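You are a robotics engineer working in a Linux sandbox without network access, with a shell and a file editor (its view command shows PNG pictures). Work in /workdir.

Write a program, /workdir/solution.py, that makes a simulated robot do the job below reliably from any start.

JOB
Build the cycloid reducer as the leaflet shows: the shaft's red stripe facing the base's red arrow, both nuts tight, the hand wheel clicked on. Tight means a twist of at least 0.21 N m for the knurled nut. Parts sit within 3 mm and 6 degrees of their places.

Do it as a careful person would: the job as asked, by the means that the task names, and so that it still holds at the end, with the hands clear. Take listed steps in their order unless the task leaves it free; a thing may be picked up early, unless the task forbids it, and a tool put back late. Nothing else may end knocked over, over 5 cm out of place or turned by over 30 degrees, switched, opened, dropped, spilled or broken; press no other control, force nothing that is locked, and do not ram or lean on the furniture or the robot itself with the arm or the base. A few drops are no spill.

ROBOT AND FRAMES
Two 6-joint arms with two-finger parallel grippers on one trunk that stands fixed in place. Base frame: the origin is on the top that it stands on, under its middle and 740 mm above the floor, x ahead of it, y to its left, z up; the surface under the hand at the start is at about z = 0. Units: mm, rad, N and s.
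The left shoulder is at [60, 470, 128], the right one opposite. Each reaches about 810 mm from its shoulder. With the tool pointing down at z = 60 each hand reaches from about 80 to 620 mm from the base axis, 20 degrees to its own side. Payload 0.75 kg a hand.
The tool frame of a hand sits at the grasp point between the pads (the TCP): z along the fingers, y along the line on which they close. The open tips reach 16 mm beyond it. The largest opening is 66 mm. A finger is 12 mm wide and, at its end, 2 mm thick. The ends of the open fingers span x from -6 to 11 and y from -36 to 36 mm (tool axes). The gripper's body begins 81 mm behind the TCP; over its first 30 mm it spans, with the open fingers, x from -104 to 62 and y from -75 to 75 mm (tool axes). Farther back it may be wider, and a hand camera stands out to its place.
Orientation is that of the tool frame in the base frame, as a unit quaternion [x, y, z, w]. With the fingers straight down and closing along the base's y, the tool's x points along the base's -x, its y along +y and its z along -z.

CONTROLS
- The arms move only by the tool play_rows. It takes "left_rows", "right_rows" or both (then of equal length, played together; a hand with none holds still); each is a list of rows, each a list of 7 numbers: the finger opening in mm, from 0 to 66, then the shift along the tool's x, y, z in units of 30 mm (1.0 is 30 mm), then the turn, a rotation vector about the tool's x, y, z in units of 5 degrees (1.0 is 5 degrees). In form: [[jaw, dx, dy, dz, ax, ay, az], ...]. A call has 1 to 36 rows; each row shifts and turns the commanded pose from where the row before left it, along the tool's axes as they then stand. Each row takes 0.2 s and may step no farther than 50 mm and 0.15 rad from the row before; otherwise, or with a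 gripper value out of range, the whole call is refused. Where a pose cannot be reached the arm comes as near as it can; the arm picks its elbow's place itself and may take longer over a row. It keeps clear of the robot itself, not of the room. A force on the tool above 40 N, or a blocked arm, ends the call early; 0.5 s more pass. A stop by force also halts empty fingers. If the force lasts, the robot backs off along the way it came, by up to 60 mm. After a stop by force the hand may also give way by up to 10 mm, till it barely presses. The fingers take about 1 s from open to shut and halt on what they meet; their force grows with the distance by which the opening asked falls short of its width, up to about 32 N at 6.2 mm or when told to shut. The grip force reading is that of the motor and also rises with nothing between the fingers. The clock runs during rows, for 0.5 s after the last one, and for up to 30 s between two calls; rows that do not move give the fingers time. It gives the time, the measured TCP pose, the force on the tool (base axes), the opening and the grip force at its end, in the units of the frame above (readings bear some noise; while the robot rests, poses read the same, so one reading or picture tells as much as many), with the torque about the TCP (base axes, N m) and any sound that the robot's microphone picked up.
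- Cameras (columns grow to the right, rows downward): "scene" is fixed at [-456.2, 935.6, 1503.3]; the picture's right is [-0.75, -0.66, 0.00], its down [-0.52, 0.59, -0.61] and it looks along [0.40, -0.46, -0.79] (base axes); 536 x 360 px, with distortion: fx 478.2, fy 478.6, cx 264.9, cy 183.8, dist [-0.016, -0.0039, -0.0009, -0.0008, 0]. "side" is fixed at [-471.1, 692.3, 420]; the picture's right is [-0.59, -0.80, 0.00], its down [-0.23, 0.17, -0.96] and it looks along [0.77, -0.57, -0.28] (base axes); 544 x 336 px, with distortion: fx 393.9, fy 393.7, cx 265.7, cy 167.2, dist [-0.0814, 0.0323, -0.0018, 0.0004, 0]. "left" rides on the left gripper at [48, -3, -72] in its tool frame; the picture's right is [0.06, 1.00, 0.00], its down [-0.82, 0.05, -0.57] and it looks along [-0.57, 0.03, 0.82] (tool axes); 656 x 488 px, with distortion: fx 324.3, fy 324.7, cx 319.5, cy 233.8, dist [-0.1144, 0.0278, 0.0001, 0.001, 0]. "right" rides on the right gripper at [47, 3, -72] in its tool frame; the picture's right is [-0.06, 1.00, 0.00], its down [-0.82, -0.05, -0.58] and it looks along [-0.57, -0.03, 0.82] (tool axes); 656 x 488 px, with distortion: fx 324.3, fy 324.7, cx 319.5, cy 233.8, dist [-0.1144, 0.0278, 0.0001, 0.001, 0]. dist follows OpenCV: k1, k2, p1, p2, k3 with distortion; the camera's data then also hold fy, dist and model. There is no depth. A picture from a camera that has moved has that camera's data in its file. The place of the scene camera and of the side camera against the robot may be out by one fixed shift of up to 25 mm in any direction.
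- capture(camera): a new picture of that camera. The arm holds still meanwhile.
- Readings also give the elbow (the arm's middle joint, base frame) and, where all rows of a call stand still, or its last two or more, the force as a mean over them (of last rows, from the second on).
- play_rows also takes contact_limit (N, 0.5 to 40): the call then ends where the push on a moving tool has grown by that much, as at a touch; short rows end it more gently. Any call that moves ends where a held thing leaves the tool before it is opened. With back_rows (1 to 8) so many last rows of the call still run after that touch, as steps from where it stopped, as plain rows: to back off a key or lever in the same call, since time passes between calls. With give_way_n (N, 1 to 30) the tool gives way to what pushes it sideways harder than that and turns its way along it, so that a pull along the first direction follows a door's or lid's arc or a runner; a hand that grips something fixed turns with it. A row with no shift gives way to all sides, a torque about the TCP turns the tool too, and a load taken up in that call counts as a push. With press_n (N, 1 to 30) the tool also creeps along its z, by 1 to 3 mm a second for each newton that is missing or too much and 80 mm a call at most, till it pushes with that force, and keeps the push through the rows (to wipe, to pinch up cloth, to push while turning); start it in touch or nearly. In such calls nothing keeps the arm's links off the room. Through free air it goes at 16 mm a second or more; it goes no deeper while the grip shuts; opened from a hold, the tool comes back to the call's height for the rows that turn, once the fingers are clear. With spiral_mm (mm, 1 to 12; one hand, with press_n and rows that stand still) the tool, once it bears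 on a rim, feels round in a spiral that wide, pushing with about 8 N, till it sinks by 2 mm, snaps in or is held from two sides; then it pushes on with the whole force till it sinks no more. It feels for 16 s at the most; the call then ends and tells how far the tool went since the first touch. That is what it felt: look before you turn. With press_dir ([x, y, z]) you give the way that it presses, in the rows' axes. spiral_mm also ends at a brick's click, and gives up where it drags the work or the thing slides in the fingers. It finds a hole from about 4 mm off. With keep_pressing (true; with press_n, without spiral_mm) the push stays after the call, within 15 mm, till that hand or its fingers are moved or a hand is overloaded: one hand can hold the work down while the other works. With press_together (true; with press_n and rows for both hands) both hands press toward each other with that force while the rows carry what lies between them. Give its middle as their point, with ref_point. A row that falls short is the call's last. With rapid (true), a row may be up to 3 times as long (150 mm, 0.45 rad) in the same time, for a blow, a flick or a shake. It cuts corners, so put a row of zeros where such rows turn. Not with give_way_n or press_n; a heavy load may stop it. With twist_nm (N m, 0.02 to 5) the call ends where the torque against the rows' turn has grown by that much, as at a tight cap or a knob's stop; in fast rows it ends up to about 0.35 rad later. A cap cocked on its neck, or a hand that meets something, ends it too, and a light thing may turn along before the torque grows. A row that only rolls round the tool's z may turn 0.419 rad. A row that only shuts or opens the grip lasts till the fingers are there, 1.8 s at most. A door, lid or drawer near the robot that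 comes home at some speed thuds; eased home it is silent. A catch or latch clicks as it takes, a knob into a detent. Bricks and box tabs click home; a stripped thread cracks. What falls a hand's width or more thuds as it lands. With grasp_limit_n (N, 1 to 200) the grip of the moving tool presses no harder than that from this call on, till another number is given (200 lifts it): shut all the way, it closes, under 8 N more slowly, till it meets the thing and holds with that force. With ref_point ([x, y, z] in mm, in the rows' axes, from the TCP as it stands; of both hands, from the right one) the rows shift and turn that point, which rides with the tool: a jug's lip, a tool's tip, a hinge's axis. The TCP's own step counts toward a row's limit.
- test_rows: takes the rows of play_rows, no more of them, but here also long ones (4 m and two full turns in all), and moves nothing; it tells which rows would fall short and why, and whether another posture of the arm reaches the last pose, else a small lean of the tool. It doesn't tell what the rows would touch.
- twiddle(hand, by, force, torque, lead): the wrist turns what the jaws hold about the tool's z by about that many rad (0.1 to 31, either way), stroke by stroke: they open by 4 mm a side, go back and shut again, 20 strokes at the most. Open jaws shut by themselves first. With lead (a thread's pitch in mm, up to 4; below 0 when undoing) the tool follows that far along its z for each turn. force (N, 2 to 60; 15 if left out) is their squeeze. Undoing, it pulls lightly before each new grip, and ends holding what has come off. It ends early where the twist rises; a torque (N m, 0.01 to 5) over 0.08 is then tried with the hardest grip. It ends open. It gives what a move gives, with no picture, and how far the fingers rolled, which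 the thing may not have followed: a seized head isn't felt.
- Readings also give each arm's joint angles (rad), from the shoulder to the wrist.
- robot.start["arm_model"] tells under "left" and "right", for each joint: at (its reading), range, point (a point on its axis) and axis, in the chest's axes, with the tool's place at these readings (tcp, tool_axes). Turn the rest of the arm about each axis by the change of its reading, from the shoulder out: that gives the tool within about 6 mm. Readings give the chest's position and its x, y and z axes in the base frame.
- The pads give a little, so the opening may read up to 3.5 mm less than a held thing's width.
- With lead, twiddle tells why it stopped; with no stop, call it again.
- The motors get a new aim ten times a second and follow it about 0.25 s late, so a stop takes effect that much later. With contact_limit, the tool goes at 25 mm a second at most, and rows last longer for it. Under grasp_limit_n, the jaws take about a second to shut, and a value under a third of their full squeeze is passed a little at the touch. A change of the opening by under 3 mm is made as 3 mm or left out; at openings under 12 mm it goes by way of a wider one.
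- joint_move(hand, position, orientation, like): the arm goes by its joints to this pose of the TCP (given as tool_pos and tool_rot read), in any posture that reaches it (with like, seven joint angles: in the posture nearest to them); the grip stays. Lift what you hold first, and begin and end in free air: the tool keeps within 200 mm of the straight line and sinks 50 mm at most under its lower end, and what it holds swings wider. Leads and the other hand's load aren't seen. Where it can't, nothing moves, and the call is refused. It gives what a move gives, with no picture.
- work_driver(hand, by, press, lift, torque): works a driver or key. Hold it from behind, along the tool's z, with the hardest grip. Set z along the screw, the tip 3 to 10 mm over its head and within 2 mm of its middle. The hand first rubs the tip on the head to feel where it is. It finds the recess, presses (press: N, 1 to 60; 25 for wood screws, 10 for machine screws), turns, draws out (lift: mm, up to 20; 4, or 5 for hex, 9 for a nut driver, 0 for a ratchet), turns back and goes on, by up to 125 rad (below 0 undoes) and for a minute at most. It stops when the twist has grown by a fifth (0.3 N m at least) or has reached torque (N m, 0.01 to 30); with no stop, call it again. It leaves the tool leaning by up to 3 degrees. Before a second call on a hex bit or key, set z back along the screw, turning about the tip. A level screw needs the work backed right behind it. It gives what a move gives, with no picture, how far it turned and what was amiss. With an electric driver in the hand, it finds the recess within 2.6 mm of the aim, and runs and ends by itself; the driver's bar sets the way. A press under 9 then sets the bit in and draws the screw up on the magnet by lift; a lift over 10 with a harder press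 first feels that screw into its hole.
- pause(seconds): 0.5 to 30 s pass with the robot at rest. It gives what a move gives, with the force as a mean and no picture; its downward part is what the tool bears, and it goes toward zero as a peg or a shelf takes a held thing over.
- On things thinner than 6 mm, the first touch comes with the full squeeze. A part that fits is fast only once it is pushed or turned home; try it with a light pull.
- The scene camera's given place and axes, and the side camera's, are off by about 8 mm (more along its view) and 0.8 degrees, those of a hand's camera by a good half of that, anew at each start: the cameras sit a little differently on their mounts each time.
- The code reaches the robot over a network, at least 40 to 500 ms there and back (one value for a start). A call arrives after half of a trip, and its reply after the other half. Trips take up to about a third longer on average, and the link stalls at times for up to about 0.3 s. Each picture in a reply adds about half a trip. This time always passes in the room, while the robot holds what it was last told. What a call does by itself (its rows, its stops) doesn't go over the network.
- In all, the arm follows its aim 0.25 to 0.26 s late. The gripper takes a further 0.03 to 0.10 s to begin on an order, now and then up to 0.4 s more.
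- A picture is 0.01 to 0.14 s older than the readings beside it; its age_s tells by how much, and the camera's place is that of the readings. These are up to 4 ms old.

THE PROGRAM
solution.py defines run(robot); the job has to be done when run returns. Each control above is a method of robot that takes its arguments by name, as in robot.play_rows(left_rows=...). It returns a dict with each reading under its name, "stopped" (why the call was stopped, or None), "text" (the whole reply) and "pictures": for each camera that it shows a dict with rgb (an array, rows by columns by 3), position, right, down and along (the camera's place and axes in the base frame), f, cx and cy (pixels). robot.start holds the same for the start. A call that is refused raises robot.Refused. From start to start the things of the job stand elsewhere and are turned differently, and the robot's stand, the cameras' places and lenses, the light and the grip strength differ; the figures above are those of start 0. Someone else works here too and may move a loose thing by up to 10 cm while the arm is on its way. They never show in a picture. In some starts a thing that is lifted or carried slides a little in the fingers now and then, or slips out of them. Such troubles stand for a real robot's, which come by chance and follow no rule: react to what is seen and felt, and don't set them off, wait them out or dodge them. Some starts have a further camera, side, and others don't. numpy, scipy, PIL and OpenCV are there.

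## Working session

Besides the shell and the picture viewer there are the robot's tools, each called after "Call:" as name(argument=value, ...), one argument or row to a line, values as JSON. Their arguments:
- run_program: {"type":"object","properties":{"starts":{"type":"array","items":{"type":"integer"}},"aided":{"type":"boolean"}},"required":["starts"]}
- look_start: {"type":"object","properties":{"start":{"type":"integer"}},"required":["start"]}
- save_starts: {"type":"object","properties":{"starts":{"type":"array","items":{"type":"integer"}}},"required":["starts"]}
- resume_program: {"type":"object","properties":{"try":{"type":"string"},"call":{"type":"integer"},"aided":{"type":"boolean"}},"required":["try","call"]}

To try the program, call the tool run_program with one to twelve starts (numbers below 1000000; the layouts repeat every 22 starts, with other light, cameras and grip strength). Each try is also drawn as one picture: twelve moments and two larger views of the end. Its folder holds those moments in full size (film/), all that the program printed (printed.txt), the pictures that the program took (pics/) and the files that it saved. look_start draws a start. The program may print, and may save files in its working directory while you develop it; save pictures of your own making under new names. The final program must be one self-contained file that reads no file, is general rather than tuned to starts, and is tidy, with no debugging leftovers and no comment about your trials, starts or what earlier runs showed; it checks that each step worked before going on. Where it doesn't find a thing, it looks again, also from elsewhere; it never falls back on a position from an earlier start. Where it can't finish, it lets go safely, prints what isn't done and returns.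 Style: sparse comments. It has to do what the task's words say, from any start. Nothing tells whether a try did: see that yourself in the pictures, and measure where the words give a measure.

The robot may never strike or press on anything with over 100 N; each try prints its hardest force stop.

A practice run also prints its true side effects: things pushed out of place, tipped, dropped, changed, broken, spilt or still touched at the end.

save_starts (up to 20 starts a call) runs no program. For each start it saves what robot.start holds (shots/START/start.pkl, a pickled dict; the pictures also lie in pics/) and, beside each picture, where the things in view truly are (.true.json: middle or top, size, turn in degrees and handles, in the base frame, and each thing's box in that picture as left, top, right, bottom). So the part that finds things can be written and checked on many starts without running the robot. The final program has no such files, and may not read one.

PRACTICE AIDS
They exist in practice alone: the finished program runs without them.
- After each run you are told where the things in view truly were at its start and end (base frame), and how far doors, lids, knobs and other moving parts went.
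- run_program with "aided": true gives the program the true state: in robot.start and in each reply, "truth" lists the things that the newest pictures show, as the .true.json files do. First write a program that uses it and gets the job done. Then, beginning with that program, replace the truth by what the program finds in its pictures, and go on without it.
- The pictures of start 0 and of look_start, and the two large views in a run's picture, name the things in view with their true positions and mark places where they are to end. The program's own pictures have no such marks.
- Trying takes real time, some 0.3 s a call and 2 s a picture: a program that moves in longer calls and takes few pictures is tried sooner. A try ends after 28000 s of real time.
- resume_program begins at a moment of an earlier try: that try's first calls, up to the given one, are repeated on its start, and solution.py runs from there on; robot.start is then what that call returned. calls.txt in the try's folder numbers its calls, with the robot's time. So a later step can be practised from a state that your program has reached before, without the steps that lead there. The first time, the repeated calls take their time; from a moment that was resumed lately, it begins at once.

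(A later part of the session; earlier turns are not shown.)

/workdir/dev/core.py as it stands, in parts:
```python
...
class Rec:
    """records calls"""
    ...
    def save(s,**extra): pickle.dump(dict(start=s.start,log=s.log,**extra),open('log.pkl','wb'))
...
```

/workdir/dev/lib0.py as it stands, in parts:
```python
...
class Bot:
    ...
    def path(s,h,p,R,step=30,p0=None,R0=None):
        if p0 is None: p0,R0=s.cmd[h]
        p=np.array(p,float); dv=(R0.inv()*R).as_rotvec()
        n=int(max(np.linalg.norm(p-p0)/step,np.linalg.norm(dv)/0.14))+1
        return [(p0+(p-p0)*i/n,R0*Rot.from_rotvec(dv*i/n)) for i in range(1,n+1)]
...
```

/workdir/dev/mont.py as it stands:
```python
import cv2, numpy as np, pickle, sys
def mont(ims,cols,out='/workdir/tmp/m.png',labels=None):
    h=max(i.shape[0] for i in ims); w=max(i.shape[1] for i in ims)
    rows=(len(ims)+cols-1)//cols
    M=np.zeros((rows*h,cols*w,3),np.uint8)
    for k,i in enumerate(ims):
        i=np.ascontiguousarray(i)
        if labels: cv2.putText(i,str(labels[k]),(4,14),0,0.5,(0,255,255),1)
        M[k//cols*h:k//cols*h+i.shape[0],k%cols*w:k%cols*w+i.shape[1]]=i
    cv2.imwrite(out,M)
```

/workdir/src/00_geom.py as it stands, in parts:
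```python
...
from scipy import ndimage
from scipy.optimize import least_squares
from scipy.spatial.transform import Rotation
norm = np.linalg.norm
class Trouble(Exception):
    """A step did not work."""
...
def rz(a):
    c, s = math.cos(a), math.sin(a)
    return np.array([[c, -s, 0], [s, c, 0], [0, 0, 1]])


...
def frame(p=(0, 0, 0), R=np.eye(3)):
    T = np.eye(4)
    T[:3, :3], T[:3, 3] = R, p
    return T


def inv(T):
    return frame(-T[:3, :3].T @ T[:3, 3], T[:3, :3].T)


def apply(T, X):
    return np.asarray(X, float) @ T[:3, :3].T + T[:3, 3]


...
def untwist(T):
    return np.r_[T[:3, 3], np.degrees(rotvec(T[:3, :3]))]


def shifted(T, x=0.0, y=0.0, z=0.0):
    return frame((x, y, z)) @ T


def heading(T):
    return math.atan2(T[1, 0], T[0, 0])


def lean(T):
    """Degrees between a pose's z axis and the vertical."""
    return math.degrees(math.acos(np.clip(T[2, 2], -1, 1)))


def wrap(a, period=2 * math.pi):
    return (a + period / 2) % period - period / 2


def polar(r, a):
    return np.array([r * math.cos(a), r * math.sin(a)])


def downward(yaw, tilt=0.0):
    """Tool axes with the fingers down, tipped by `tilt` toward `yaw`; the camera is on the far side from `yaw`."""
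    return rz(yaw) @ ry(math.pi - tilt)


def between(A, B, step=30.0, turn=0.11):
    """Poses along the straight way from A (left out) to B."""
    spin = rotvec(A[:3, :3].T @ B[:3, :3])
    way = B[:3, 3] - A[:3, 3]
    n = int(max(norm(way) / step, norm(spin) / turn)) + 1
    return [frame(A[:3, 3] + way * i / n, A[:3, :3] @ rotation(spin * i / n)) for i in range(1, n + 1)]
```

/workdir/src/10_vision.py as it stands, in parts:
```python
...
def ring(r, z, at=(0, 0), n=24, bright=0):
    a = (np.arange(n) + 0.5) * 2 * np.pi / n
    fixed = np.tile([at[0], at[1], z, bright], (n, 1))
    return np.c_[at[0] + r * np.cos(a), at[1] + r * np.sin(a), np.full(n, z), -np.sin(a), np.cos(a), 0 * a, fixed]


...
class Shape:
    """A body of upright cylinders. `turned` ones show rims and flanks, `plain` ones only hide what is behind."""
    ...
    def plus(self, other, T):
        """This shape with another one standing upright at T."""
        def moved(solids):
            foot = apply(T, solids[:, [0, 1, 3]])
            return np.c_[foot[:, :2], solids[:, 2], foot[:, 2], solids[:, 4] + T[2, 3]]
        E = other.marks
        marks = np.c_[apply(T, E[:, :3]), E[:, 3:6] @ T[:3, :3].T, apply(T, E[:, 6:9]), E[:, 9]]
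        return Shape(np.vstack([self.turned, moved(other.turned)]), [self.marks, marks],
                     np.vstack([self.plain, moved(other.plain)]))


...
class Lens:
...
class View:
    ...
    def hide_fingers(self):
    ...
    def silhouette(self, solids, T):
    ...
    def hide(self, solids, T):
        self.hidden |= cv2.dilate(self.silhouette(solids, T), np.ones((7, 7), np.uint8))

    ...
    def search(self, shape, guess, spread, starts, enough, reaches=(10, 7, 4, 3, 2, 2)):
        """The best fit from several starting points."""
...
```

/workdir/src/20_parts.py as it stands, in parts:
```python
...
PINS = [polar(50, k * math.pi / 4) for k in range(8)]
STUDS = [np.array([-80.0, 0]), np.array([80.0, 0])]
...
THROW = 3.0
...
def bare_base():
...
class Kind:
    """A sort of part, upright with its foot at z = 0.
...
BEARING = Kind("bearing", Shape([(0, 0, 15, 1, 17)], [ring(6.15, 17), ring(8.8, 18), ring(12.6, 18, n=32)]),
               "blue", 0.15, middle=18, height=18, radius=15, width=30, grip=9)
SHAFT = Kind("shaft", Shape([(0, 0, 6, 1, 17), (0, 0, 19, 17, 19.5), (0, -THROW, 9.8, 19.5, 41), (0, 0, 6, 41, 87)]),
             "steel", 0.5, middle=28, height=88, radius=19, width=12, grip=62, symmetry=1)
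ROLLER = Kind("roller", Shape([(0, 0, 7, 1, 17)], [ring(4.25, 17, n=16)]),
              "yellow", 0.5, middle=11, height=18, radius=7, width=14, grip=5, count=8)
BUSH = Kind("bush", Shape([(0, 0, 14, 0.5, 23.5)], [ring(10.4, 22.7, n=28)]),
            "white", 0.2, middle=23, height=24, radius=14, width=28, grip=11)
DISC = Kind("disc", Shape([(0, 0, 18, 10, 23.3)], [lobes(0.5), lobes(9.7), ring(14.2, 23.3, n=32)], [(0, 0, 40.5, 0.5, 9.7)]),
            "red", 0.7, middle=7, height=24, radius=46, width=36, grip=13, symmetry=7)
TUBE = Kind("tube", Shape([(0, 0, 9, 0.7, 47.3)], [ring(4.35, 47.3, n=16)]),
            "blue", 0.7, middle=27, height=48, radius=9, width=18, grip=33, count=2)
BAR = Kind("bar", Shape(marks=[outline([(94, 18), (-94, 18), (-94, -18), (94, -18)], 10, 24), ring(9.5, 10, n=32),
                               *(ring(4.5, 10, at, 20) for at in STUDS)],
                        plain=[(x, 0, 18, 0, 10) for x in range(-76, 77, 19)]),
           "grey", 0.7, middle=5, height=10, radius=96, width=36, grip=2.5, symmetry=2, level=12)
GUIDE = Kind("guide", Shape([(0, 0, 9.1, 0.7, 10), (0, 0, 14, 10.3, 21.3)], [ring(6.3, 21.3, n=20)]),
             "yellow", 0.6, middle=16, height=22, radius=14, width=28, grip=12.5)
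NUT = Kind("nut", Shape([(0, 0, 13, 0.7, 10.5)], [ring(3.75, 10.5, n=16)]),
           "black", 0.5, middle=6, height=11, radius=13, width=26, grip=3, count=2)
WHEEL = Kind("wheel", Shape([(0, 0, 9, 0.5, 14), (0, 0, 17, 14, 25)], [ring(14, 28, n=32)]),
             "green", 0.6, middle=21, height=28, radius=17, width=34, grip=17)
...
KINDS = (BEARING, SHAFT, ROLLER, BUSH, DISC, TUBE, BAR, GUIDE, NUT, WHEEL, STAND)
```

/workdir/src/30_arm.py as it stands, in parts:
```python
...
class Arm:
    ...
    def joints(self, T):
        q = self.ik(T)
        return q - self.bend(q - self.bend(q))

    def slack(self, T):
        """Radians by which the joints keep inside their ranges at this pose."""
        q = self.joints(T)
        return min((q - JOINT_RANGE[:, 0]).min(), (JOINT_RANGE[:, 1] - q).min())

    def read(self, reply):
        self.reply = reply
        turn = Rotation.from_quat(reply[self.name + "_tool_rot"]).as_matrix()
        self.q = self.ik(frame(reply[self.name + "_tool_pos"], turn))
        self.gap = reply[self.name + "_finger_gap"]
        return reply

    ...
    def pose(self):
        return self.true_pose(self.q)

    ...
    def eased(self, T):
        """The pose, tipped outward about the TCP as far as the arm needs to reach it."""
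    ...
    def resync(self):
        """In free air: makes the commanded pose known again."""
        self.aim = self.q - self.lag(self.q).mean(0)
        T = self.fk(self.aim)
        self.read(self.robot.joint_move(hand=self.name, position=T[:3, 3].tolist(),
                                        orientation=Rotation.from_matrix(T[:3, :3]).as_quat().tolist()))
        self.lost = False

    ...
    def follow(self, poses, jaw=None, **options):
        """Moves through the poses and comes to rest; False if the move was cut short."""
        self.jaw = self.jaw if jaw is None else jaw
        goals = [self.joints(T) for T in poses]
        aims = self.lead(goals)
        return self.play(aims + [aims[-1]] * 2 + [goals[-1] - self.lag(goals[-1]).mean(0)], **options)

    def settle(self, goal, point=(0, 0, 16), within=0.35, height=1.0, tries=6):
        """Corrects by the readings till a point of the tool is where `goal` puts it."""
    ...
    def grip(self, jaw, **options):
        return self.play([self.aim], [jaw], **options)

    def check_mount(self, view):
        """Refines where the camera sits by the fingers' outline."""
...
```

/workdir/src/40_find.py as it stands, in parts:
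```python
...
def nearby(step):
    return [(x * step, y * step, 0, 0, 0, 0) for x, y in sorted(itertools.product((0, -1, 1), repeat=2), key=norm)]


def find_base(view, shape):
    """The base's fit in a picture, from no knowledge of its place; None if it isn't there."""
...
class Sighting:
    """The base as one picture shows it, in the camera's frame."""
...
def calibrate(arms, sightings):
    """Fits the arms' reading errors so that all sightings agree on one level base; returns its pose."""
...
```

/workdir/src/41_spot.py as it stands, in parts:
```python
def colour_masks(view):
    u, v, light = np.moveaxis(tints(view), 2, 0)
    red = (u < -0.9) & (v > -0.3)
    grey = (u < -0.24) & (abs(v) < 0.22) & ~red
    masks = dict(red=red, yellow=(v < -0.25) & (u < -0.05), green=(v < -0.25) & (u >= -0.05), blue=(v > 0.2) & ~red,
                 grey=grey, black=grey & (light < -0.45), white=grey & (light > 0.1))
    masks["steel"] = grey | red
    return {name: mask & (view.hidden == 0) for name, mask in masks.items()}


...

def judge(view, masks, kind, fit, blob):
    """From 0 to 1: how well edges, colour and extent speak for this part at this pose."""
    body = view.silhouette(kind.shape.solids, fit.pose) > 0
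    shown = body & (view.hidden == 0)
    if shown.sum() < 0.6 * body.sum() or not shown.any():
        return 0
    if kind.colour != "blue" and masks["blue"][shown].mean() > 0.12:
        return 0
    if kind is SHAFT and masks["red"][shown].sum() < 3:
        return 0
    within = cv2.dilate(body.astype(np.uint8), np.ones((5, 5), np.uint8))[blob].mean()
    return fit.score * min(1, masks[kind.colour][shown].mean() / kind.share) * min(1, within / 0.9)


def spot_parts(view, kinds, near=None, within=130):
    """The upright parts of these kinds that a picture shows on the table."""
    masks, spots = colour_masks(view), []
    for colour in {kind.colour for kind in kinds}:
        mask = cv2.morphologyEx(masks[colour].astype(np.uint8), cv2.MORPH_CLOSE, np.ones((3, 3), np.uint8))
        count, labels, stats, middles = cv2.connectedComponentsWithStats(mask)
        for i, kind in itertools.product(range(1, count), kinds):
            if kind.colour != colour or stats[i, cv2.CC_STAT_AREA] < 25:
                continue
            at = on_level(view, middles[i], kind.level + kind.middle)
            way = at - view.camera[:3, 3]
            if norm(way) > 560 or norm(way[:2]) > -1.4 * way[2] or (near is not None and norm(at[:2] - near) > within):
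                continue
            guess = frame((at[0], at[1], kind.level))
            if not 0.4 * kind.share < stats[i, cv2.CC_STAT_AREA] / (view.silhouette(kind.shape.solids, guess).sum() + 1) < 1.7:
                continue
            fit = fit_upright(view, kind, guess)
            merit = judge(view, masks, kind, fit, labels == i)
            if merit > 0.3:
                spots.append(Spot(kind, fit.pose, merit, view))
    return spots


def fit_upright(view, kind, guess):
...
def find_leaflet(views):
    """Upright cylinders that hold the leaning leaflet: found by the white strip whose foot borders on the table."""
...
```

View /workdir/tmp/m.png

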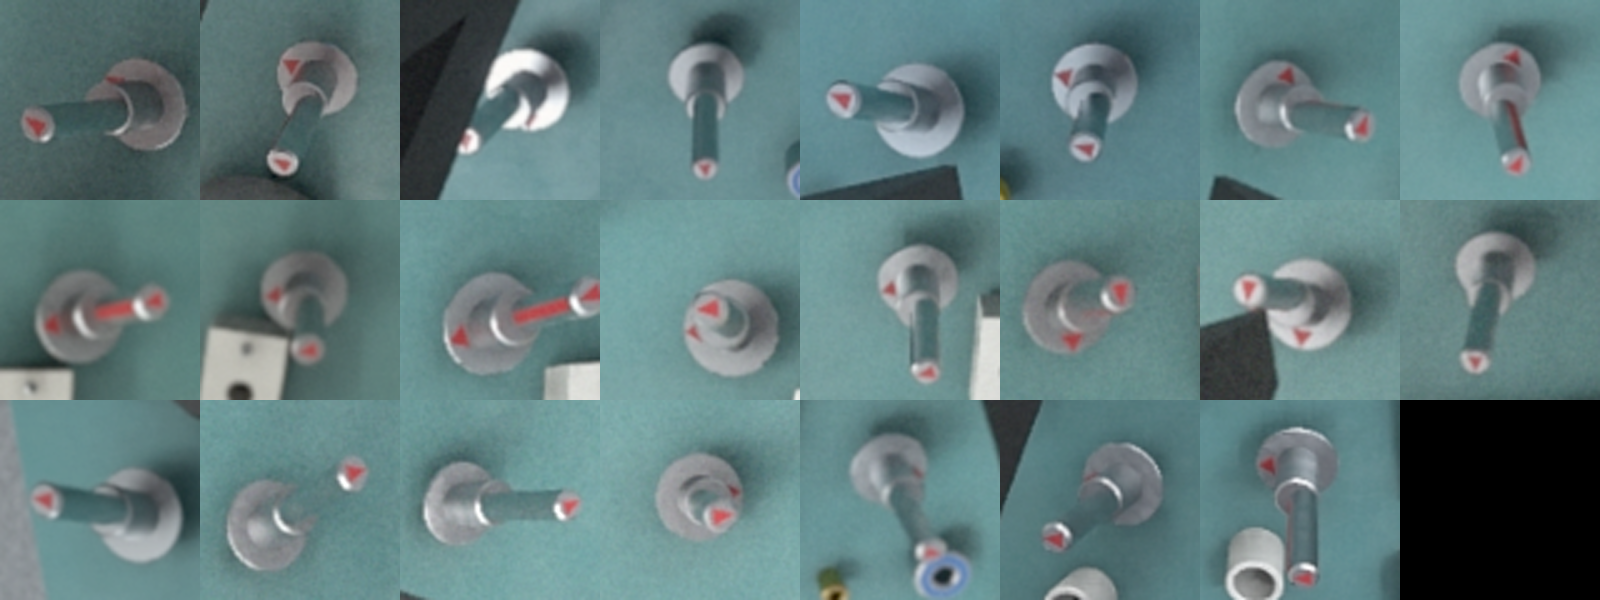

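```bash
cd /workdir; python3 - <<'EOF'
s=open('/workdir/src/20_parts.py').read()
s=s.replace('''SHAFT = Kind("shaft", Shape([(0, 0, 6, 1, 17), (0, 0, 19, 17, 19.5), (0, -THROW, 9.8, 19.5, 41), (0, 0, 6, 41, 87)]),
             "steel", 0.5, middle=28,''','''SHAFT = Kind("shaft", Shape([(0, 0, 6, 41, 87)], [ring(19, 19.3, n=48), ring(9.8, 40.5, (0, -THROW))],
                            [(0, 0, 6, 0, 17), (0, 0, 19, 17, 19.3), (0, -THROW, 9.8, 19.3, 40.5)]),
             "steel", 0.4, middle=23,''')
open('/workdir/src/20_parts.py','w').write(s)
s=open('/workdir/src/41_spot.py').read()
s=s.replace('''    masks["steel"] = grey | red
''','''    masks.update(steel=grey | red, table=np.hypot(u, v) < 0.25)
''')
s=s.replace('''def judge(view''','''def table_around(view, masks, kind, pose, gap):
    """The share of bare table on a band round a part."""
    def grown(by):
        return view.silhouette(kind.shape.solids + (0, 0, by, 0, 0), pose) > 0
    band = grown(gap + 6) & ~grown(gap) & (view.hidden == 0)
    return masks["table"][band].mean() if band.any() else 0


def judge(view''')
s=s.replace('''            fit = fit_upright(view, kind, guess)
            merit = judge(view, masks, kind, fit, labels == i)
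''','''            if table_around(view, masks, kind, guess, 10) < 0.3:
                continue
            fit = fit_upright(view, kind, guess)
            merit = judge(view, masks, kind, fit, labels == i)
            merit *= min(1, table_around(view, masks, kind, fit.pose, 8 if kind is BAR else 3) / 0.6)
''')
open('/workdir/src/41_spot.py','w').write(s)
EOF
cat > src/50_plan.py <<'EOF'

# ---------------------------------------------------------------- planning
# An obstacle is a column on the table: x, y, radius, top.

PAD = 12.0
TILTS = np.radians([0, 10, -10, 20, -20, 30, -30])
YAWS = np.radians(np.arange(0, 360, 15))
RELAY = 25.0
NEVER = 1000.0


def hand_points(gap):
    """Points on the gripper's hull, in the tool frame."""
    points = []
    for z in (16, 11, 4, -5, -18, -33, -49, -65, -81):
        back = 16 - z
        for x in np.linspace(-4 - 0.31 * back, 10 + 0.19 * back, 3 + back // 25):
            for y in np.linspace(min(0.1 * back, 5), 2.5 + 0.43 * back, 2 + back // 30):
                points += [(x, gap / 2 + y, z), (x, -gap / 2 - y, z)]
    points += itertools.product((-32, -11, 11, 32), range(-75, 76, 15), (-81,))
    points += itertools.product((-104, -86, -68, -50), (-30, -10, 10, 30), (-81, -125))
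    points += itertools.product((36, 49, 62), (-16, 0, 16), (-58, -86))
    points += itertools.product((-35, 0, 35), (-40, 40), (-120, -160, -200))
    return np.array(points, float)


def columns(solids, T):
    low, high = apply(T, solids[:, [0, 1, 3]]), apply(T, solids[:, [0, 1, 4]])
    if lean(T) < 20:
        return np.c_[high[:, :2], solids[:, 2], high[:, 2] + 1]
    ends = np.vstack([low, (low + high) / 2, high])
    radii = np.tile(solids[:, 2], 3)
    return np.c_[ends[:, :2], radii, ends[:, 2] + radii * math.sin(math.radians(lean(T)))]


def clearance(X, obstacles):
    near = obstacles[norm(obstacles[:, :2] - X[:, :2].mean(0), axis=1) < obstacles[:, 2] + 200]
    beside = np.hypot(X[:, :1] - near[:, 0], X[:, 1:2] - near[:, 1]) - near[:, 2]
    above = X[:, 2:] - near[:, 3]
    return np.where((beside > 0) & (above > 0), np.hypot(beside, above), np.maximum(beside, above)).min(initial=60)


def grasp_pose(kind, foot, yaw, tilt):
    """The tool's pose round an upright part."""
    R = downward(yaw, tilt)
    at = foot + (0, 0, kind.grip + 16 - PAD + 6 * abs(math.sin(tilt)))
    return frame(at - R @ (0 if kind is NUT else 3, 0, PAD), R)


def pose_cost(arm, T, hull, obstacles, rise):
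    """How awkward a tool pose is that must be reached from `rise` above."""
    if min(arm.slack(T), arm.slack(shifted(T, z=rise))) < 0:
        return NEVER
    q = arm.joints(T)
    room = clearance(apply(T, hull), obstacles)
    if room < 0.5:
        return NEVER
    stretch = max(0, 0.75 - arm.joints(shifted(T, z=rise))[2])
    return max(0, 9 - room) ** 2 / 4 + 15 * stretch + 0.3 * abs(q[5]) + 4 * max(0, abs(q[5]) - 2.6) + abs(q[3])


class Part:
    def __init__(self, kind, pose, merit=1.0):
        self.kind, self.pose, self.merit = kind, pose, merit
        self.failed = []

    @property
    def at(self):
        return self.pose[:2, 3]

    def columns(self):
        return columns(self.kind.shape.solids, self.pose)


class Seat:
    """Where a part belongs, in the base's frame. Its foot passes `top` first and meets its guide at `entry`."""

    def __init__(self, kind, at, z, entry, top=None, turn=0.0):
        self.kind, self.pose = kind, frame((*at, z), rz(turn))
        self.entry, self.top = entry, top or entry


def seats():
    """The leaflet's steps in their order."""
    cam = (0, -THROW)
    return [[Seat(BEARING, (0, 0), 12, 18)],
            [Seat(SHAFT, (0, 0), 13, 30)],
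            [Seat(ROLLER, at, 30.5, 48) for at in PINS],
            [Seat(BUSH, cam, 32.5, 54, 101)],
            [Seat(DISC, cam, 32.5, 56.5, 101, -math.pi / 2)],
            [Seat(TUBE, at, 12, 88) for at in STUDS],
            [Seat(BAR, (0, 0), 60, 88, 101)],
            [Seat(GUIDE, (0, 0), 60, 101)],
            [Seat(NUT, at, 70, 88) for at in STUDS],
            [Seat(WHEEL, (0, 0), 88, 101)]]


class Move:
    """One way to carry a part: the arm, and the tool's yaw and tilt where it takes the part."""

    def __init__(self, cost=NEVER, arm=None, yaw=0.0, tilt=0.0):
        self.cost, self.arm, self.yaw, self.tilt = cost, arm, yaw, tilt


class Planner:
    """Weighs grasps against the obstacles as they stand now."""

    def __init__(self, job):
        self.job, self.known = job, {}

    def cost(self, arm, kind, foot, yaw, tilt, rise, without=None, opening=14):
        key = (arm, kind, *foot, round(wrap(yaw), 2), tilt, rise, without)
        if key not in self.known:
            if (kind, opening) not in self.known:
                self.known[kind, opening] = hand_points(kind.width + opening)
            if without not in self.known:
                self.known[without] = self.job.obstacles(without)
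            self.known[key] = pose_cost(arm, grasp_pose(kind, foot, yaw, tilt), self.known[kind, opening],
                                        self.known[without], rise)
        return self.known[key]

    def picks(self, arm, part, tilt):
        yaws = heading(part.pose) + np.array([0, math.pi]) if part.kind is BAR else YAWS
        for yaw in yaws:
            cost = self.cost(arm, part.kind, part.pose[:3, 3], yaw, tilt, part.kind.height - part.kind.grip + 8, part)
            cost += sum(30 for a, y, t in part.failed if a is arm and abs(wrap(yaw - y)) < 0.3 and abs(t - tilt) < 0.1)
            if cost < NEVER:
                yield cost + 20 * abs(tilt), yaw

    def put(self, arm, part, goal, rise, yaw, tilt, symmetry):
        """The least cost of setting down a part that was taken at this yaw."""
        yaws = YAWS
        if symmetry:
            yaws = yaw - heading(part.pose) + heading(goal) + 2 * math.pi / symmetry * np.arange(symmetry)
        return min(self.cost(arm, part.kind, goal[:3, 3], y, tilt, rise, part, 6) for y in yaws)

    def direct(self, part, goal, rise, tilts, symmetry, arms=None):
        best = Move()
        for tilt, arm in itertools.product(tilts, arms or self.job.arms):
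            if best.cost < 20 * abs(tilt):
                break
            for cost, yaw in sorted(self.picks(arm, part, tilt)):
                if cost > best.cost:
                    break
                cost += self.put(arm, part, goal, rise, yaw, tilt, symmetry)
                if cost < best.cost:
                    best = Move(cost, arm, yaw, tilt)
                if not symmetry:
                    break
        return best

    def to_seat(self, part, seat):
        goal, rise = self.job.base @ seat.pose, seat.top + 8 - seat.pose[2, 3]
        tilts = {NUT: TILTS[:1], BAR: TILTS[:3], WHEEL: TILTS[:3], SHAFT: TILTS}.get(part.kind, TILTS[:5])
        best = self.direct(part, goal, rise, tilts, part.kind.symmetry)
        if part.kind is SHAFT and best.cost > 8:
            unturned = self.direct(part, goal, rise, tilts, 0)
            best = unturned if unturned.cost + 5 < best.cost else best
        return best

    def relay(self, part, seat):
        """A move to a free place on the table from which the part can go straight to its seat."""
        obstacles = self.job.obstacles(part)
        places = np.array(list(itertools.product(range(100, 461, 20), range(-400, 401, 20))), float)
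        room = (norm(places[:, None] - obstacles[:, :2], axis=2) - obstacles[:, 2]).min(1) - part.kind.radius
        far = np.max([norm(places - arm.shoulder[:2], axis=1) for arm in self.job.arms], axis=0)
        merit = np.minimum(room, 45) - 0.25 * np.maximum(far - 520, 0) - 0.02 * norm(places - part.at, axis=1)
        best = (NEVER, None, None)
        for place in places[np.argsort(-merit)][room[np.argsort(-merit)] > 15][:40:2]:
            goal = frame((*place, 0), part.pose[:3, :3])
            move = self.direct(part, goal, 20, TILTS, 0)
            if move.cost < best[0]:
                home, part.pose = part.pose, goal
                total = move.cost + self.to_seat(part, seat).cost
                part.pose = home
                best = min(best, (total, move, goal), key=lambda b: b[0])
            if best[0] < 12:
                break
        return best

EOF
cat > src/60_job.py <<'EOF'

# ---------------------------------------------------------------- the job

# Where the left hand looks over the table from: x, y, yaw and tilt. The right hand's are mirrored.
SURVEY = [(270, 130, -90, -25), (170, 260, -100, -20), (370, 280, -80, -25), (300, 500, -90, -25), (300, 430, 60, -25)]
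POLE = np.array([(0, 0, 46, 50), (0, 0, 36, 95), (-12, 0, 24, 140), (-35, 0, 24, 400), (-70, 0, 24, 600)], float)


class Job:
    def __init__(self, robot):
        self.robot = robot
        self.arms = [Arm(robot, "left"), Arm(robot, "right")]
        self.base, self.shape, self.sightings = None, bare_base(), []
        self.loose, self.built = [], []
        self.fixed = np.vstack([POLE, *([(*arm.shoulder[:2], 102, 12), (*arm.shoulder[:2], 62, 400)] for arm in self.arms)])
        self.leaflet = np.zeros((0, 4))

    def obstacles(self, without=None):
        rows = [self.fixed, self.leaflet, *(part.columns() for part in self.loose if part is not without)]
        if self.base is not None:
            plate = np.array([(x, y, 14, 0, 11) for x in range(-88, 89, 16) for y in range(-66, 55, 15)], float)
            rows.append(columns(np.vstack([self.shape.solids, plate, [(0, 0, 21, 0, 17)]]), self.base))
        return np.vstack(rows)

    # ------------------------------------------------------------ getting about

    def route(self, arm, goal, load=None):
        """Up, across and down to the goal, no higher than the obstacles call for."""
        hull, obstacles, start = hand_points(arm.jaw), self.obstacles(), arm.pose
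        hull = hull if load is None else np.vstack([hull, load])
        for height in range(65, 300, 15):
            A, B = (shifted(T, z=max(0, height - apply(T, hull)[:, 2].min())) for T in (start, goal))
            across = arm.arc(A, B)
            ends = min(18, *(clearance(apply(T, hull), obstacles) - 2 for T in (A, B)))
            if min(clearance(apply(T, hull), obstacles) for T in across) > max(ends, 8 if height < 130 else 3):
                break
        up = [arm.eased(T) for T in between(start, A, 20)] if A[2, 3] > start[2, 3] + 1 else []
        down = [arm.eased(T) for T in between(B, goal, 20)] if B[2, 3] > goal[2, 3] + 1 else []
        return up + up[-1:] + across + down

    def travel(self, arm, goal, jaw=None, load=None):
        other = self.arms[1 - self.arms.index(arm)]
        if other.pose[1, 3] * other.side < 480 or other.pose[2, 3] < 200:
            self.go(other, self.rest_pose(other), OPEN)
        self.go(arm, goal, jaw, load)

    def go(self, arm, goal, jaw=None, load=None):
        if arm.lost:
            arm.resync()
        if not arm.follow(self.route(arm, goal, load), jaw):
            raise Trouble(f"the {arm.name} arm was stopped on its way: {arm.reply['stopped'] or 'out of reach'}")

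    @staticmethod
    def rest_pose(arm):
        return frame((*(arm.shoulder[:2] + polar(250, 0.3 * arm.side)), 240), downward(0.3 * arm.side))

    def look(self, arm):
        view = arm.look()
        if arm.gap > 60 and len(arm.mount_fits) < 7:
            arm.check_mount(view)
        return view.hide_fingers()

    # ------------------------------------------------------------ finding the kit

    def survey(self):
        views = []
        for arm in self.arms:
            for x, y, yaw, tilt in SURVEY:
                self.travel(arm, frame((x, y * arm.side, 280), downward(math.radians(yaw * arm.side), math.radians(tilt))), OPEN)
                views.append(self.look(arm))
                fit = find_base(views[-1], self.shape)
                if fit:
                    self.sightings.append(Sighting(views[-1], fit))
            if self.sightings:
                self.base = calibrate(self.arms, self.sightings)
                for roll, back in ((0, 70), (1.2, 40)):
                    views.append(self.view_base(arm, roll * arm.side, back))
        self.leaflet = find_leaflet(views)[:, [0, 1, 2, 4]]
        self.take_stock([spot for view in views for spot in spot_parts(view, KINDS)])
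        for part in self.loose:
            if part.kind is BAR:
                self.fixed = np.vstack([self.fixed, part.columns() - (0, 0, 0, 11)])

    def view_base(self, arm, roll, back):
        toward = self.base[:2, 3] - arm.shoulder[:2]
        yaw = math.atan2(toward[1], toward[0]) + roll
        self.travel(arm, arm.eased(frame((*(self.base[:2, 3] - polar(back, yaw)), 170), downward(yaw))), OPEN)
        view = self.look(arm)
        fit = view.search(self.shape, self.base, (8, 8, 8, 2, 2, 2), nearby(5), 0.7)
        if fit.score > 0.6:
            self.sightings.append(Sighting(view, view.fit(self.shape, fit.pose, (9, 9, 9, 3, 3, 3), (3, 2, 2))))
            self.base = calibrate(self.arms, self.sightings)
        return view

    def take_stock(self, spots):
        for spot in sorted(spots, key=lambda s: -s.merit):
            at = spot.pose[:2, 3]
            taken = self.obstacles()
            if (norm(taken[:, :2] - at, axis=1) < taken[:, 2] + 5).any() or not (-130 < at[0] < 640 and abs(at[1]) < 720):
                continue
            if sum(part.kind is spot.kind for part in self.loose) < spot.kind.count:
                self.loose.append(Part(spot.kind, spot.pose, spot.merit))

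    # ------------------------------------------------------------ taking and placing

    def pick(self, part, move):
        """Takes a part; returns its pose in the tool's frame."""
        arm, kind = move.arm, part.kind
        over = kind.height - kind.grip
        self.travel(arm, arm.eased(shifted(grasp_pose(kind, part.pose[:3, 3], move.yaw, move.tilt), z=over + 30)), OPEN)
        view = self.look(arm)
        spots = spot_parts(view, [kind], part.at, 25)
        if not spots:
            raise Trouble(f"the {kind.name} is not where it was")
        fit = view.fit(kind.shape, max(spots, key=lambda s: s.merit).pose, (3, 3, 1.5, 0, 0, 5 if kind.symmetry else 0), (3, 2, 2))
        note("pick", kind.name, arm.name, np.degrees([move.yaw, move.tilt]), "off", fit.pose[:3, 3] - part.pose[:3, 3], "score", fit.score)
        yaw = move.yaw + (wrap(heading(fit.pose) - heading(part.pose), math.pi) if kind is BAR else 0)
        part.pose = fit.pose
        goal = grasp_pose(kind, part.pose[:3, 3], yaw, move.tilt)
        above = shifted(goal, z=over + 6)
        arm.follow(between(arm.pose, above, 12), min(OPEN, kind.width + 14))
        arm.settle(above, within=1.2, height=3)
        arm.follow(between(arm.pose, goal, 8))
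        arm.settle(goal, within=0.6, height=0.8)
        arm.grip(0)
        held = inv(arm.pose) @ part.pose
        note("  miss", untwist(inv(goal) @ arm.pose), "gap", arm.gap, "force", arm.reply[arm.name + "_grip_force"])
        held[1, 3] = 0
        if not kind.width - 5 < arm.gap < kind.width + 2:
            raise Trouble(f"the {kind.name} was missed")
        self.loose.remove(part)
        return held

    def holding_pose(self, arm, kind, held, goal, rise, symmetry):
        """The best of the equal turns of a goal for the held part."""
        turns = 2 * math.pi / symmetry * np.arange(symmetry) if symmetry else YAWS
        hull, obstacles = hand_points(kind.width + 6), self.obstacles()
        costs = [pose_cost(arm, goal @ frame(R=rz(a)) @ inv(held), hull, obstacles, rise) for a in turns]
        return turns[np.argmin(costs)], min(costs)

    def sight(self, arm, kind, held):
        """From one picture: the base's pose and the held part's."""
        view = self.look(arm)
        spread = (2, 2, 2, 2, 2, 4 if kind.symmetry else 0)
        fit = view.search(kind.shape, view.tool @ held, spread, nearby(2), 0.7, (8, 5, 3, 2, 2))
        view.hide(kind.shape.solids, fit.pose)
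        base = view.search(self.shape, self.base, (3, 3, 3, 1, 1, 1), nearby(4), 0.6, (8, 5, 3, 2, 2))
        note("  held", fit.x, round(fit.score, 2), fit.count, "base", base.x, round(base.score, 2), base.count)
        return base.pose, inv(view.tool) @ fit.pose

    def insert(self, arm, seat, held):
        kind = seat.kind
        lift = seat.top + 8 - seat.pose[2, 3]
        turn, cost = self.holding_pose(arm, kind, held, self.base @ seat.pose, lift, kind.symmetry)
        if cost >= NEVER:
            turn, cost = self.holding_pose(arm, kind, held, self.base @ seat.pose, lift, 0)
        seated = seat.pose @ frame(R=rz(turn))
        base = self.base

        def tool(z, centred=False):
            T = shifted(seated, z=z - seated[2, 3])
            if centred:
                T[:2, 3] = 0
            return base @ T @ inv(held)

        def foot():
            return (inv(base) @ arm.pose @ held)[:3, 3] - (*seated[:2, 3], 0)

        load = apply(held, np.vstack([ring(r, z0, (x, y), 12)[:, :3] for x, y, r, z0, z1 in kind.shape.solids]))
        self.travel(arm, arm.eased(tool(seat.top + 12, seat.top > seat.entry)), load=load)
        base, held = self.sight(arm, kind, held)
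        if seat.top > seat.entry:
            arm.settle(tool(seat.top + 5, True), held[:3, 3], 0.8, 2)
            arm.follow(between(arm.pose, tool(seat.entry + 10, True), 8))
            base, held = self.sight(arm, kind, held)
        arm.follow(between(arm.pose, tool(seat.entry + 3), 4))
        arm.settle(tool(seat.entry + 3), held[:3, 3], 0.3, 1.5, 8)
        note("  at entry", foot(), "cost", round(cost, 1))
        if kind in (NUT, WHEEL):
            return base, held, tool
        for z in (max(seat.entry - 6, seated[2, 3]), seated[2, 3] - 3):
            done = arm.follow(between(arm.pose, tool(z), 3))
            note("  aimed", z, "reached", foot(), arm.reply[arm.name + "_force"], done, arm.gap)
        self.sight(arm, kind, held)
        arm.follow([tool(foot()[2])])
        arm.grip(kind.width + 7)
        arm.follow(between(arm.pose, arm.eased(shifted(arm.pose, z=kind.height - kind.grip + 10)), 8))
        self.built.append(seat)
        self.shape = self.shape.plus(kind.shape, seated)

    def set_down(self, arm, part, held, goal):
        kind = part.kind
        turn, _ = self.holding_pose(arm, kind, held, goal, 20, 0)
        T = goal @ frame(R=rz(turn)) @ inv(held)
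        load = apply(held, np.vstack([ring(r, z0, (x, y), 12)[:, :3] for x, y, r, z0, z1 in kind.shape.solids]))
        self.travel(arm, shifted(T, z=12), load=load)
        arm.follow(between(arm.pose, shifted(T, z=-2.5), 3))
        note("  set down", (arm.pose @ held)[:3, 3] - goal[:3, 3])
        part.pose = arm.pose @ held
        part.pose = frame((*part.at, 0), rz(heading(part.pose)))
        arm.follow([arm.pose])
        arm.grip(kind.width + 12)
        arm.follow(between(arm.pose, arm.eased(shifted(arm.pose, z=kind.height - kind.grip + 10)), 8))
        self.loose.append(part)

    def step(self, free):
        """Brings one part to one of the free seats, or at least nearer to it."""
        planner = Planner(self)
        parts = [part for part in self.loose if part.kind is free[0].kind]
        if not parts:
            raise Trouble(f"no {free[0].kind.name} was found")
        moves = [[planner.to_seat(part, seat) for seat in free] for part in parts]
        costs = np.array([[min(move.cost, RELAY) for move in row] for row in moves])
        i, j = min(zip(*linear_sum_assignment(costs)), key=lambda pair: costs[pair])
        part, seat, move = parts[i], free[j], moves[i][j]
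        if move.cost > RELAY:
            cost, detour, goal = planner.relay(part, seat)
            note("relay", cost, move.cost, goal)
            if cost + 10 < move.cost:
                return self.set_down(detour.arm, part, self.pick(part, detour), goal)
        if move.cost >= NEVER:
            raise Trouble(f"no way to bring the {part.kind.name} to its place")
        return self.insert(move.arm, seat, self.pick(part, move))

EOF
sed -i 's/from scipy.optimize import least_squares/from scipy.optimize import least_squares, linear_sum_assignment/' src/00_geom.py
python3 - <<'EOF'
s=open('/workdir/src/10_vision.py').read()
s=s.replace("return Shape(np.vstack([self.turned, moved(other.turned)]), [self.marks, marks],\n                     np.vstack","return type(self)(np.vstack([self.turned, moved(other.turned)]), [self.marks, marks],\n                          np.vstack")
open('/workdir/src/10_vision.py','w').write(s)
EOF
cat >> dev/core.py <<'EOF'
REC=[None]
def note(*a):
    r=REC[0]; t=' '.join(str(round(x,2)) if isinstance(x,float) else str(x) for x in a)
    if r is None: print(t); return
    r.tag=t; open('notes.txt','a').write(f'[{len(r.log)+r.base}] {t}\n')
class _P(pickle.Pickler):
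    def persistent_id(s,o):
        if isinstance(o,Rec): return 'robot'
        if isinstance(o,Kind): return 'k:'+o.name
        if isinstance(o,Lens): return 'l:'+o.hand
def dump_job(job,name=None):
    for a in job.arms:
        a.lens.hand=a.name
        if not hasattr(job,'_l'): pickle.dump(a.lens.__dict__,open(f'lens_{a.name}.pkl','wb'))
    job._l=1; r=job.robot; n=len(r.log)+r.base
    _P(open(f'job{n}.pkl','wb')).dump(job); note('== state',n)
def load_job(folder,n,robot):
    class U(pickle.Unpickler):
        def persistent_load(s,i):
            if i=='robot': return robot
            if i[0]=='k': return [k for k in KINDS if k.name==i[2:]][0]
            l=Lens.__new__(Lens); l.__dict__=pickle.load(open(f'{folder}/lens_{i[2:]}.pkl','rb')); return l
    job=U(open(f'{folder}/job{n}.pkl','rb')).load(); del job._l
    if robot is not None: robot.base=n
    return job
Rec.base=0
EOF
cat > solution.py <<'EOF'
import sys; sys.path.insert(0,'/workdir/dev')
from core import *
def run(robot):
    robot=REC[0]=Rec(robot)
    try:
        job=Job(robot); job.survey(); job.steps=seats()
        for p in job.loose: note(p.kind.name,p.at,p.merit)
        dump_job(job)
        for step in job.steps[:3]:
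            for i in range(3):
                free=[s for s in step if s not in job.built]
                if free: job.step(free); dump_job(job)
    finally: robot.save()
EOF
```

```text
(no output)
```

Call:
run_program(
  starts=[19],
  aided=true,
)

```text
start 19: the program ran to its end; ended at 305 s after 132 calls; force stops 0; side effects: none; picture: runs/010_start19/film.png
truly, at the start (base frame, mm): reducer base middle [263.0, -16.0, 44.0], turned -90.0 degrees; ball bearing middle [382.0, -16.0, 9.0], turned -127.0 degrees; cam shaft middle [390.0, 266.0, 44.0], turned -62.0 degrees; brass roller middle [173.0, -192.0, 9.0], turned 100.0 degrees; brass roller middle [222.0, -150.0, 9.0], turned 152.0 degrees; brass roller middle [224.0, -244.0, 9.0], turned -35.0 degrees; brass roller middle [85.0, -194.0, 9.0], turned 32.0 degrees; brass roller middle [411.0, -303.0, 9.0], turned -135.0 degrees; brass roller middle [162.0, -372.0, 9.0], turned -105.0 degrees; brass roller middle [214.0, -421.0, 9.0], turned 32.0 degrees; brass roller middle [461.0, -157.0, 9.0], turned -91.0 degrees; cam bush middle [53.0, 123.0, 12.0], turned 115.0 degrees; lobed disc middle [290.0, 358.0, 12.0], turned 118.0 degrees; spacer tube middle [94.0, -14.0, 24.0], turned 11.0 degrees; spacer tube middle [378.0, 92.0, 24.0], turned -144.0 degrees; bridge bar middle [340.0, -260.0, 17.0], turned -90.0 degrees
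truly, at the end (base frame, mm): reducer base middle [263.0, -16.0, 44.0], turned -90.0 degrees; ball bearing middle [269.0, -15.0, 23.0], turned 6.0 degrees; cam shaft middle [267.0, -15.0, 60.0], turned -106.0 degrees; brass roller middle [173.0, -192.0, 9.0], turned 100.0 degrees; brass roller middle [269.0, -66.0, 41.0], turned 168.0 degrees; brass roller middle [224.0, -244.0, 9.0], turned -35.0 degrees; brass roller middle [85.0, -194.0, 9.0], turned 32.0 degrees; brass roller middle [233.0, -51.0, 41.0], turned -105.0 degrees; brass roller middle [162.0, -372.0, 9.0], turned -105.0 degrees; brass roller middle [214.0, -421.0, 9.0], turned 32.0 degrees; brass roller middle [319.0, -16.0, 41.0], turned -90.0 degrees; cam bush middle [53.0, 123.0, 12.0], turned 115.0 degrees; lobed disc middle [290.0, 358.0, 12.0], turned 118.0 degrees; spacer tube middle [94.0, -14.0, 24.0], turned 11.0 degrees; spacer tube middle [378.0, 92.0, 24.0], turned -144.0 degrees; bridge bar middle [340.0, -260.0, 17.0], turned -90.0 degrees
```

```bash
cd /workdir; cat runs/010_start19/notes.txt
```

```text
[32] roller [ 175.68 -193.06] 1.0
[32] bush [ 55.26 121.37] 0.95
[32] tube [378.17  92.52] 0.87
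[32] tube [ 94.85 -15.04] 0.81
[32] guide [ 54.12 211.16] 0.78
[32] roller [ 226.83 -245.43] 0.78
[32] roller [ 223.94 -150.97] 0.77
[32] nut [ 269.24 -382.1 ] 0.76
[32] roller [  88.03 -195.45] 0.75
[32] roller [ 218.62 -420.94] 0.74
[32] nut [ 253.79 -294.85] 0.71
[32] roller [ 462.94 -155.54] 0.7
[32] bearing [382.85 -15.54] 0.7
[32] roller [ 166.6  -371.97] 0.67
[32] disc [290.8  360.84] 0.65
[32] roller [ 414.94 -303.06] 0.63
[32] bar [ 343.26 -259.97] 0.61
[32] shaft [393.5  268.49] 0.59
[32] stand [347.84 162.84] 0.56
[32] wheel [164.05 363.68] 0.52
[32] == state 32
[34] pick bearing right [285.   0.] off [ 1.18  0.87 -0.1 ] score 0.85
[42]   miss [-0.12 -0.19  0.24  0.02 -0.03 -0.2 ] gap 29.2 force 19.5
[44]   held [-0.23  0.52 -0.6  -0.53  0.27  0.  ] 0.8 116 base [-0.54 -0.61  0.58 -0.43 -0.04  0.11] 0.79 189
[48]   at entry [-0.21  0.06 20.96] cost 9.8
[49]   aimed 12 reached [-0.36  0.22 12.95] [7.2, 16.8, 3.9] True 29.2
[50]   aimed 9.0 reached [-1.34  0.56 11.45] [-0.1, 1.0, -0.4] True 29.2
[51]   held [-0.1   0.79  1.57  1.02  0.15  0.  ] 0.83 115 base [-0.6  -0.72  0.58 -0.32 -0.11  0.14] 0.82 166
[54] == state 54
[57] pick shaft left [330.   0.] off [-0.21  0.47  0.28] score 0.46
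[60]   miss [-0.43  0.05 -0.15 -0.07  0.13  0.13] gap 11.2 force 19.9
[62]   held [-1.29 -3.24  0.22 -1.57  0.27  0.35] 0.54 89 base [ 0.03  0.61  0.14  0.07 -0.12  0.07] 0.85 257
[63]   at entry [ 0.27 -0.09 32.17] cost 0.2
[64]   aimed 24 reached [ 0.24  0.67 26.96] [-4.9, 12.3, -4.4] True 11.2
[65]   aimed 10.0 reached [ 3.07  1.83 17.51] [-0.2, 0.8, 1.9] True 11.2
[66]   held [-0.88  2.8   1.88  1.26  1.8  -0.14] 0.37 86 base [ 0.41  0.43  0.22  0.07 -0.23  0.08] 0.78 280
[69] == state 69
[72] pick roller right [60.  0.] off [-0.5   1.44 -1.26] score 0.73
[76]   miss [ 0.23  0.82 -0.27  0.01  0.16 -0.28] gap 13.0 force 20.5
[78]   held [ 0.43  1.15 -0.42  0.62 -0.28  0.  ] 0.82 38 base [-0.5   0.06  0.03  0.1   0.03 -0.11] 0.59 189
[82]   at entry [ 0.1  -0.12 51.13] cost 2.6
[83]   aimed 42 reached [-0.91 -0.1  41.71] [-5.2, -8.5, -6.7] True 13.0
[84]   aimed 27.5 reached [-1.32  0.45 29.69] [-0.1, -0.5, -1.0] True 13.0
[85]   held [-0.01 -0.4   0.91 -0.08  0.11  0.  ] 0.68 38 base [-0.8  -0.04  0.07 -0.08 -0.06  0.12] 0.53 173
[88] == state 88
[90] pick roller right [30.  0.] off [-0.27  0.94 -1.95] score 0.75
[93]   miss [-0.45 -0.63  0.3  -0.16  0.07 -0.04] gap 13.0 force 20.0
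[95]   held [ 0.72  0.35 -0.15 -0.31 -0.13  0.  ] 0.76 38 base [-0.8  -0.37  0.08 -0.26 -0.02  0.12] 0.6 226
[101]   at entry [-0.06  0.06 51.04] cost 3.3
[102]   aimed 42 reached [-0.08 -0.11 41.52] [6.7, 14.6, 2.4] True 13.0
[103]   aimed 27.5 reached [-0.76  0.   29.9 ] [3.1, 10.0, 3.9] True 13.0
[104]   held [ 0.01 -0.03  0.36 -0.27 -0.16  0.  ] 0.82 38 base [-0.9  -0.4  -0.04  0.2  -0.03  0.  ] 0.57 164
[107] == state 107
[109] pick roller right [45.  0.] off [-0.44 -0.4  -1.13] score 0.75
[115]   miss [-0.31 -0.41 -0.46  0.05  0.01 -0.1 ] gap 13.0 force 19.8
[117]   held [ 0.6   0.68 -0.74  0.05 -0.09  0.  ] 0.95 38 base [-0.1  -0.41  0.49 -0.56 -0.14  0.17] 0.53 204
[126]   at entry [ 0.2   0.46 50.35] cost 2.4
[127]   aimed 42 reached [-0.42 -0.39 42.73] [2.9, 5.1, -0.2] True 13.0
[128]   aimed 27.5 reached [-0.73  0.04 30.52] [2.0, 5.1, 2.8] True 13.0
[129]   held [ 0.06  0.   -0.1  -0.07 -0.04  0.  ] 0.87 38 base [-0.59 -0.69  0.46 -0.48 -0.14  0.11] 0.58 129
[132] == state 132
```

```bash
cd /workdir/runs/010_start19; ls -l --time-style=full-iso *.pkl solution.py film.png | awk '{print $7,$9}' | sort; sed -n '33,56p' calls.txt | cut -c1-100
```

```text
00:00:00.000000000 film.png
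00:45:26.920253445 solution.py
00:48:21.405622437 lens_left.pkl
00:48:21.407005707 lens_right.pkl
00:48:21.408513379 job32.pkl
00:50:17.024133763 job54.pkl
00:51:28.074183592 job69.pkl
00:52:57.169718488 job88.pkl
00:54:32.036170862 job107.pkl
00:56:28.393378527 job132.pkl
00:56:28.405586066 log.pkl
33 111.9 s play_rows
34 112.1 s capture
35 114.0 s play_rows
36 115.9 s play_rows
37 117.4 s play_rows
38 118.9 s play_rows
39 120.3 s play_rows
40 121.8 s play_rows
41 123.3 s play_rows
42 124.6 s play_rows
43 131.8 s play_rows
44 132.0 s capture
45 133.8 s play_rows
46 135.3 s play_rows
47 136.8 s play_rows
48 138.3 s play_rows
49 140.2 s play_rows
50 141.9 s play_rows
51 142.1 s capture
52 143.7 s play_rows
53 145.2 s play_rows
54 147.1 s play_rows
55 153.6 s play_rows
56 157.3 s play_rows
```

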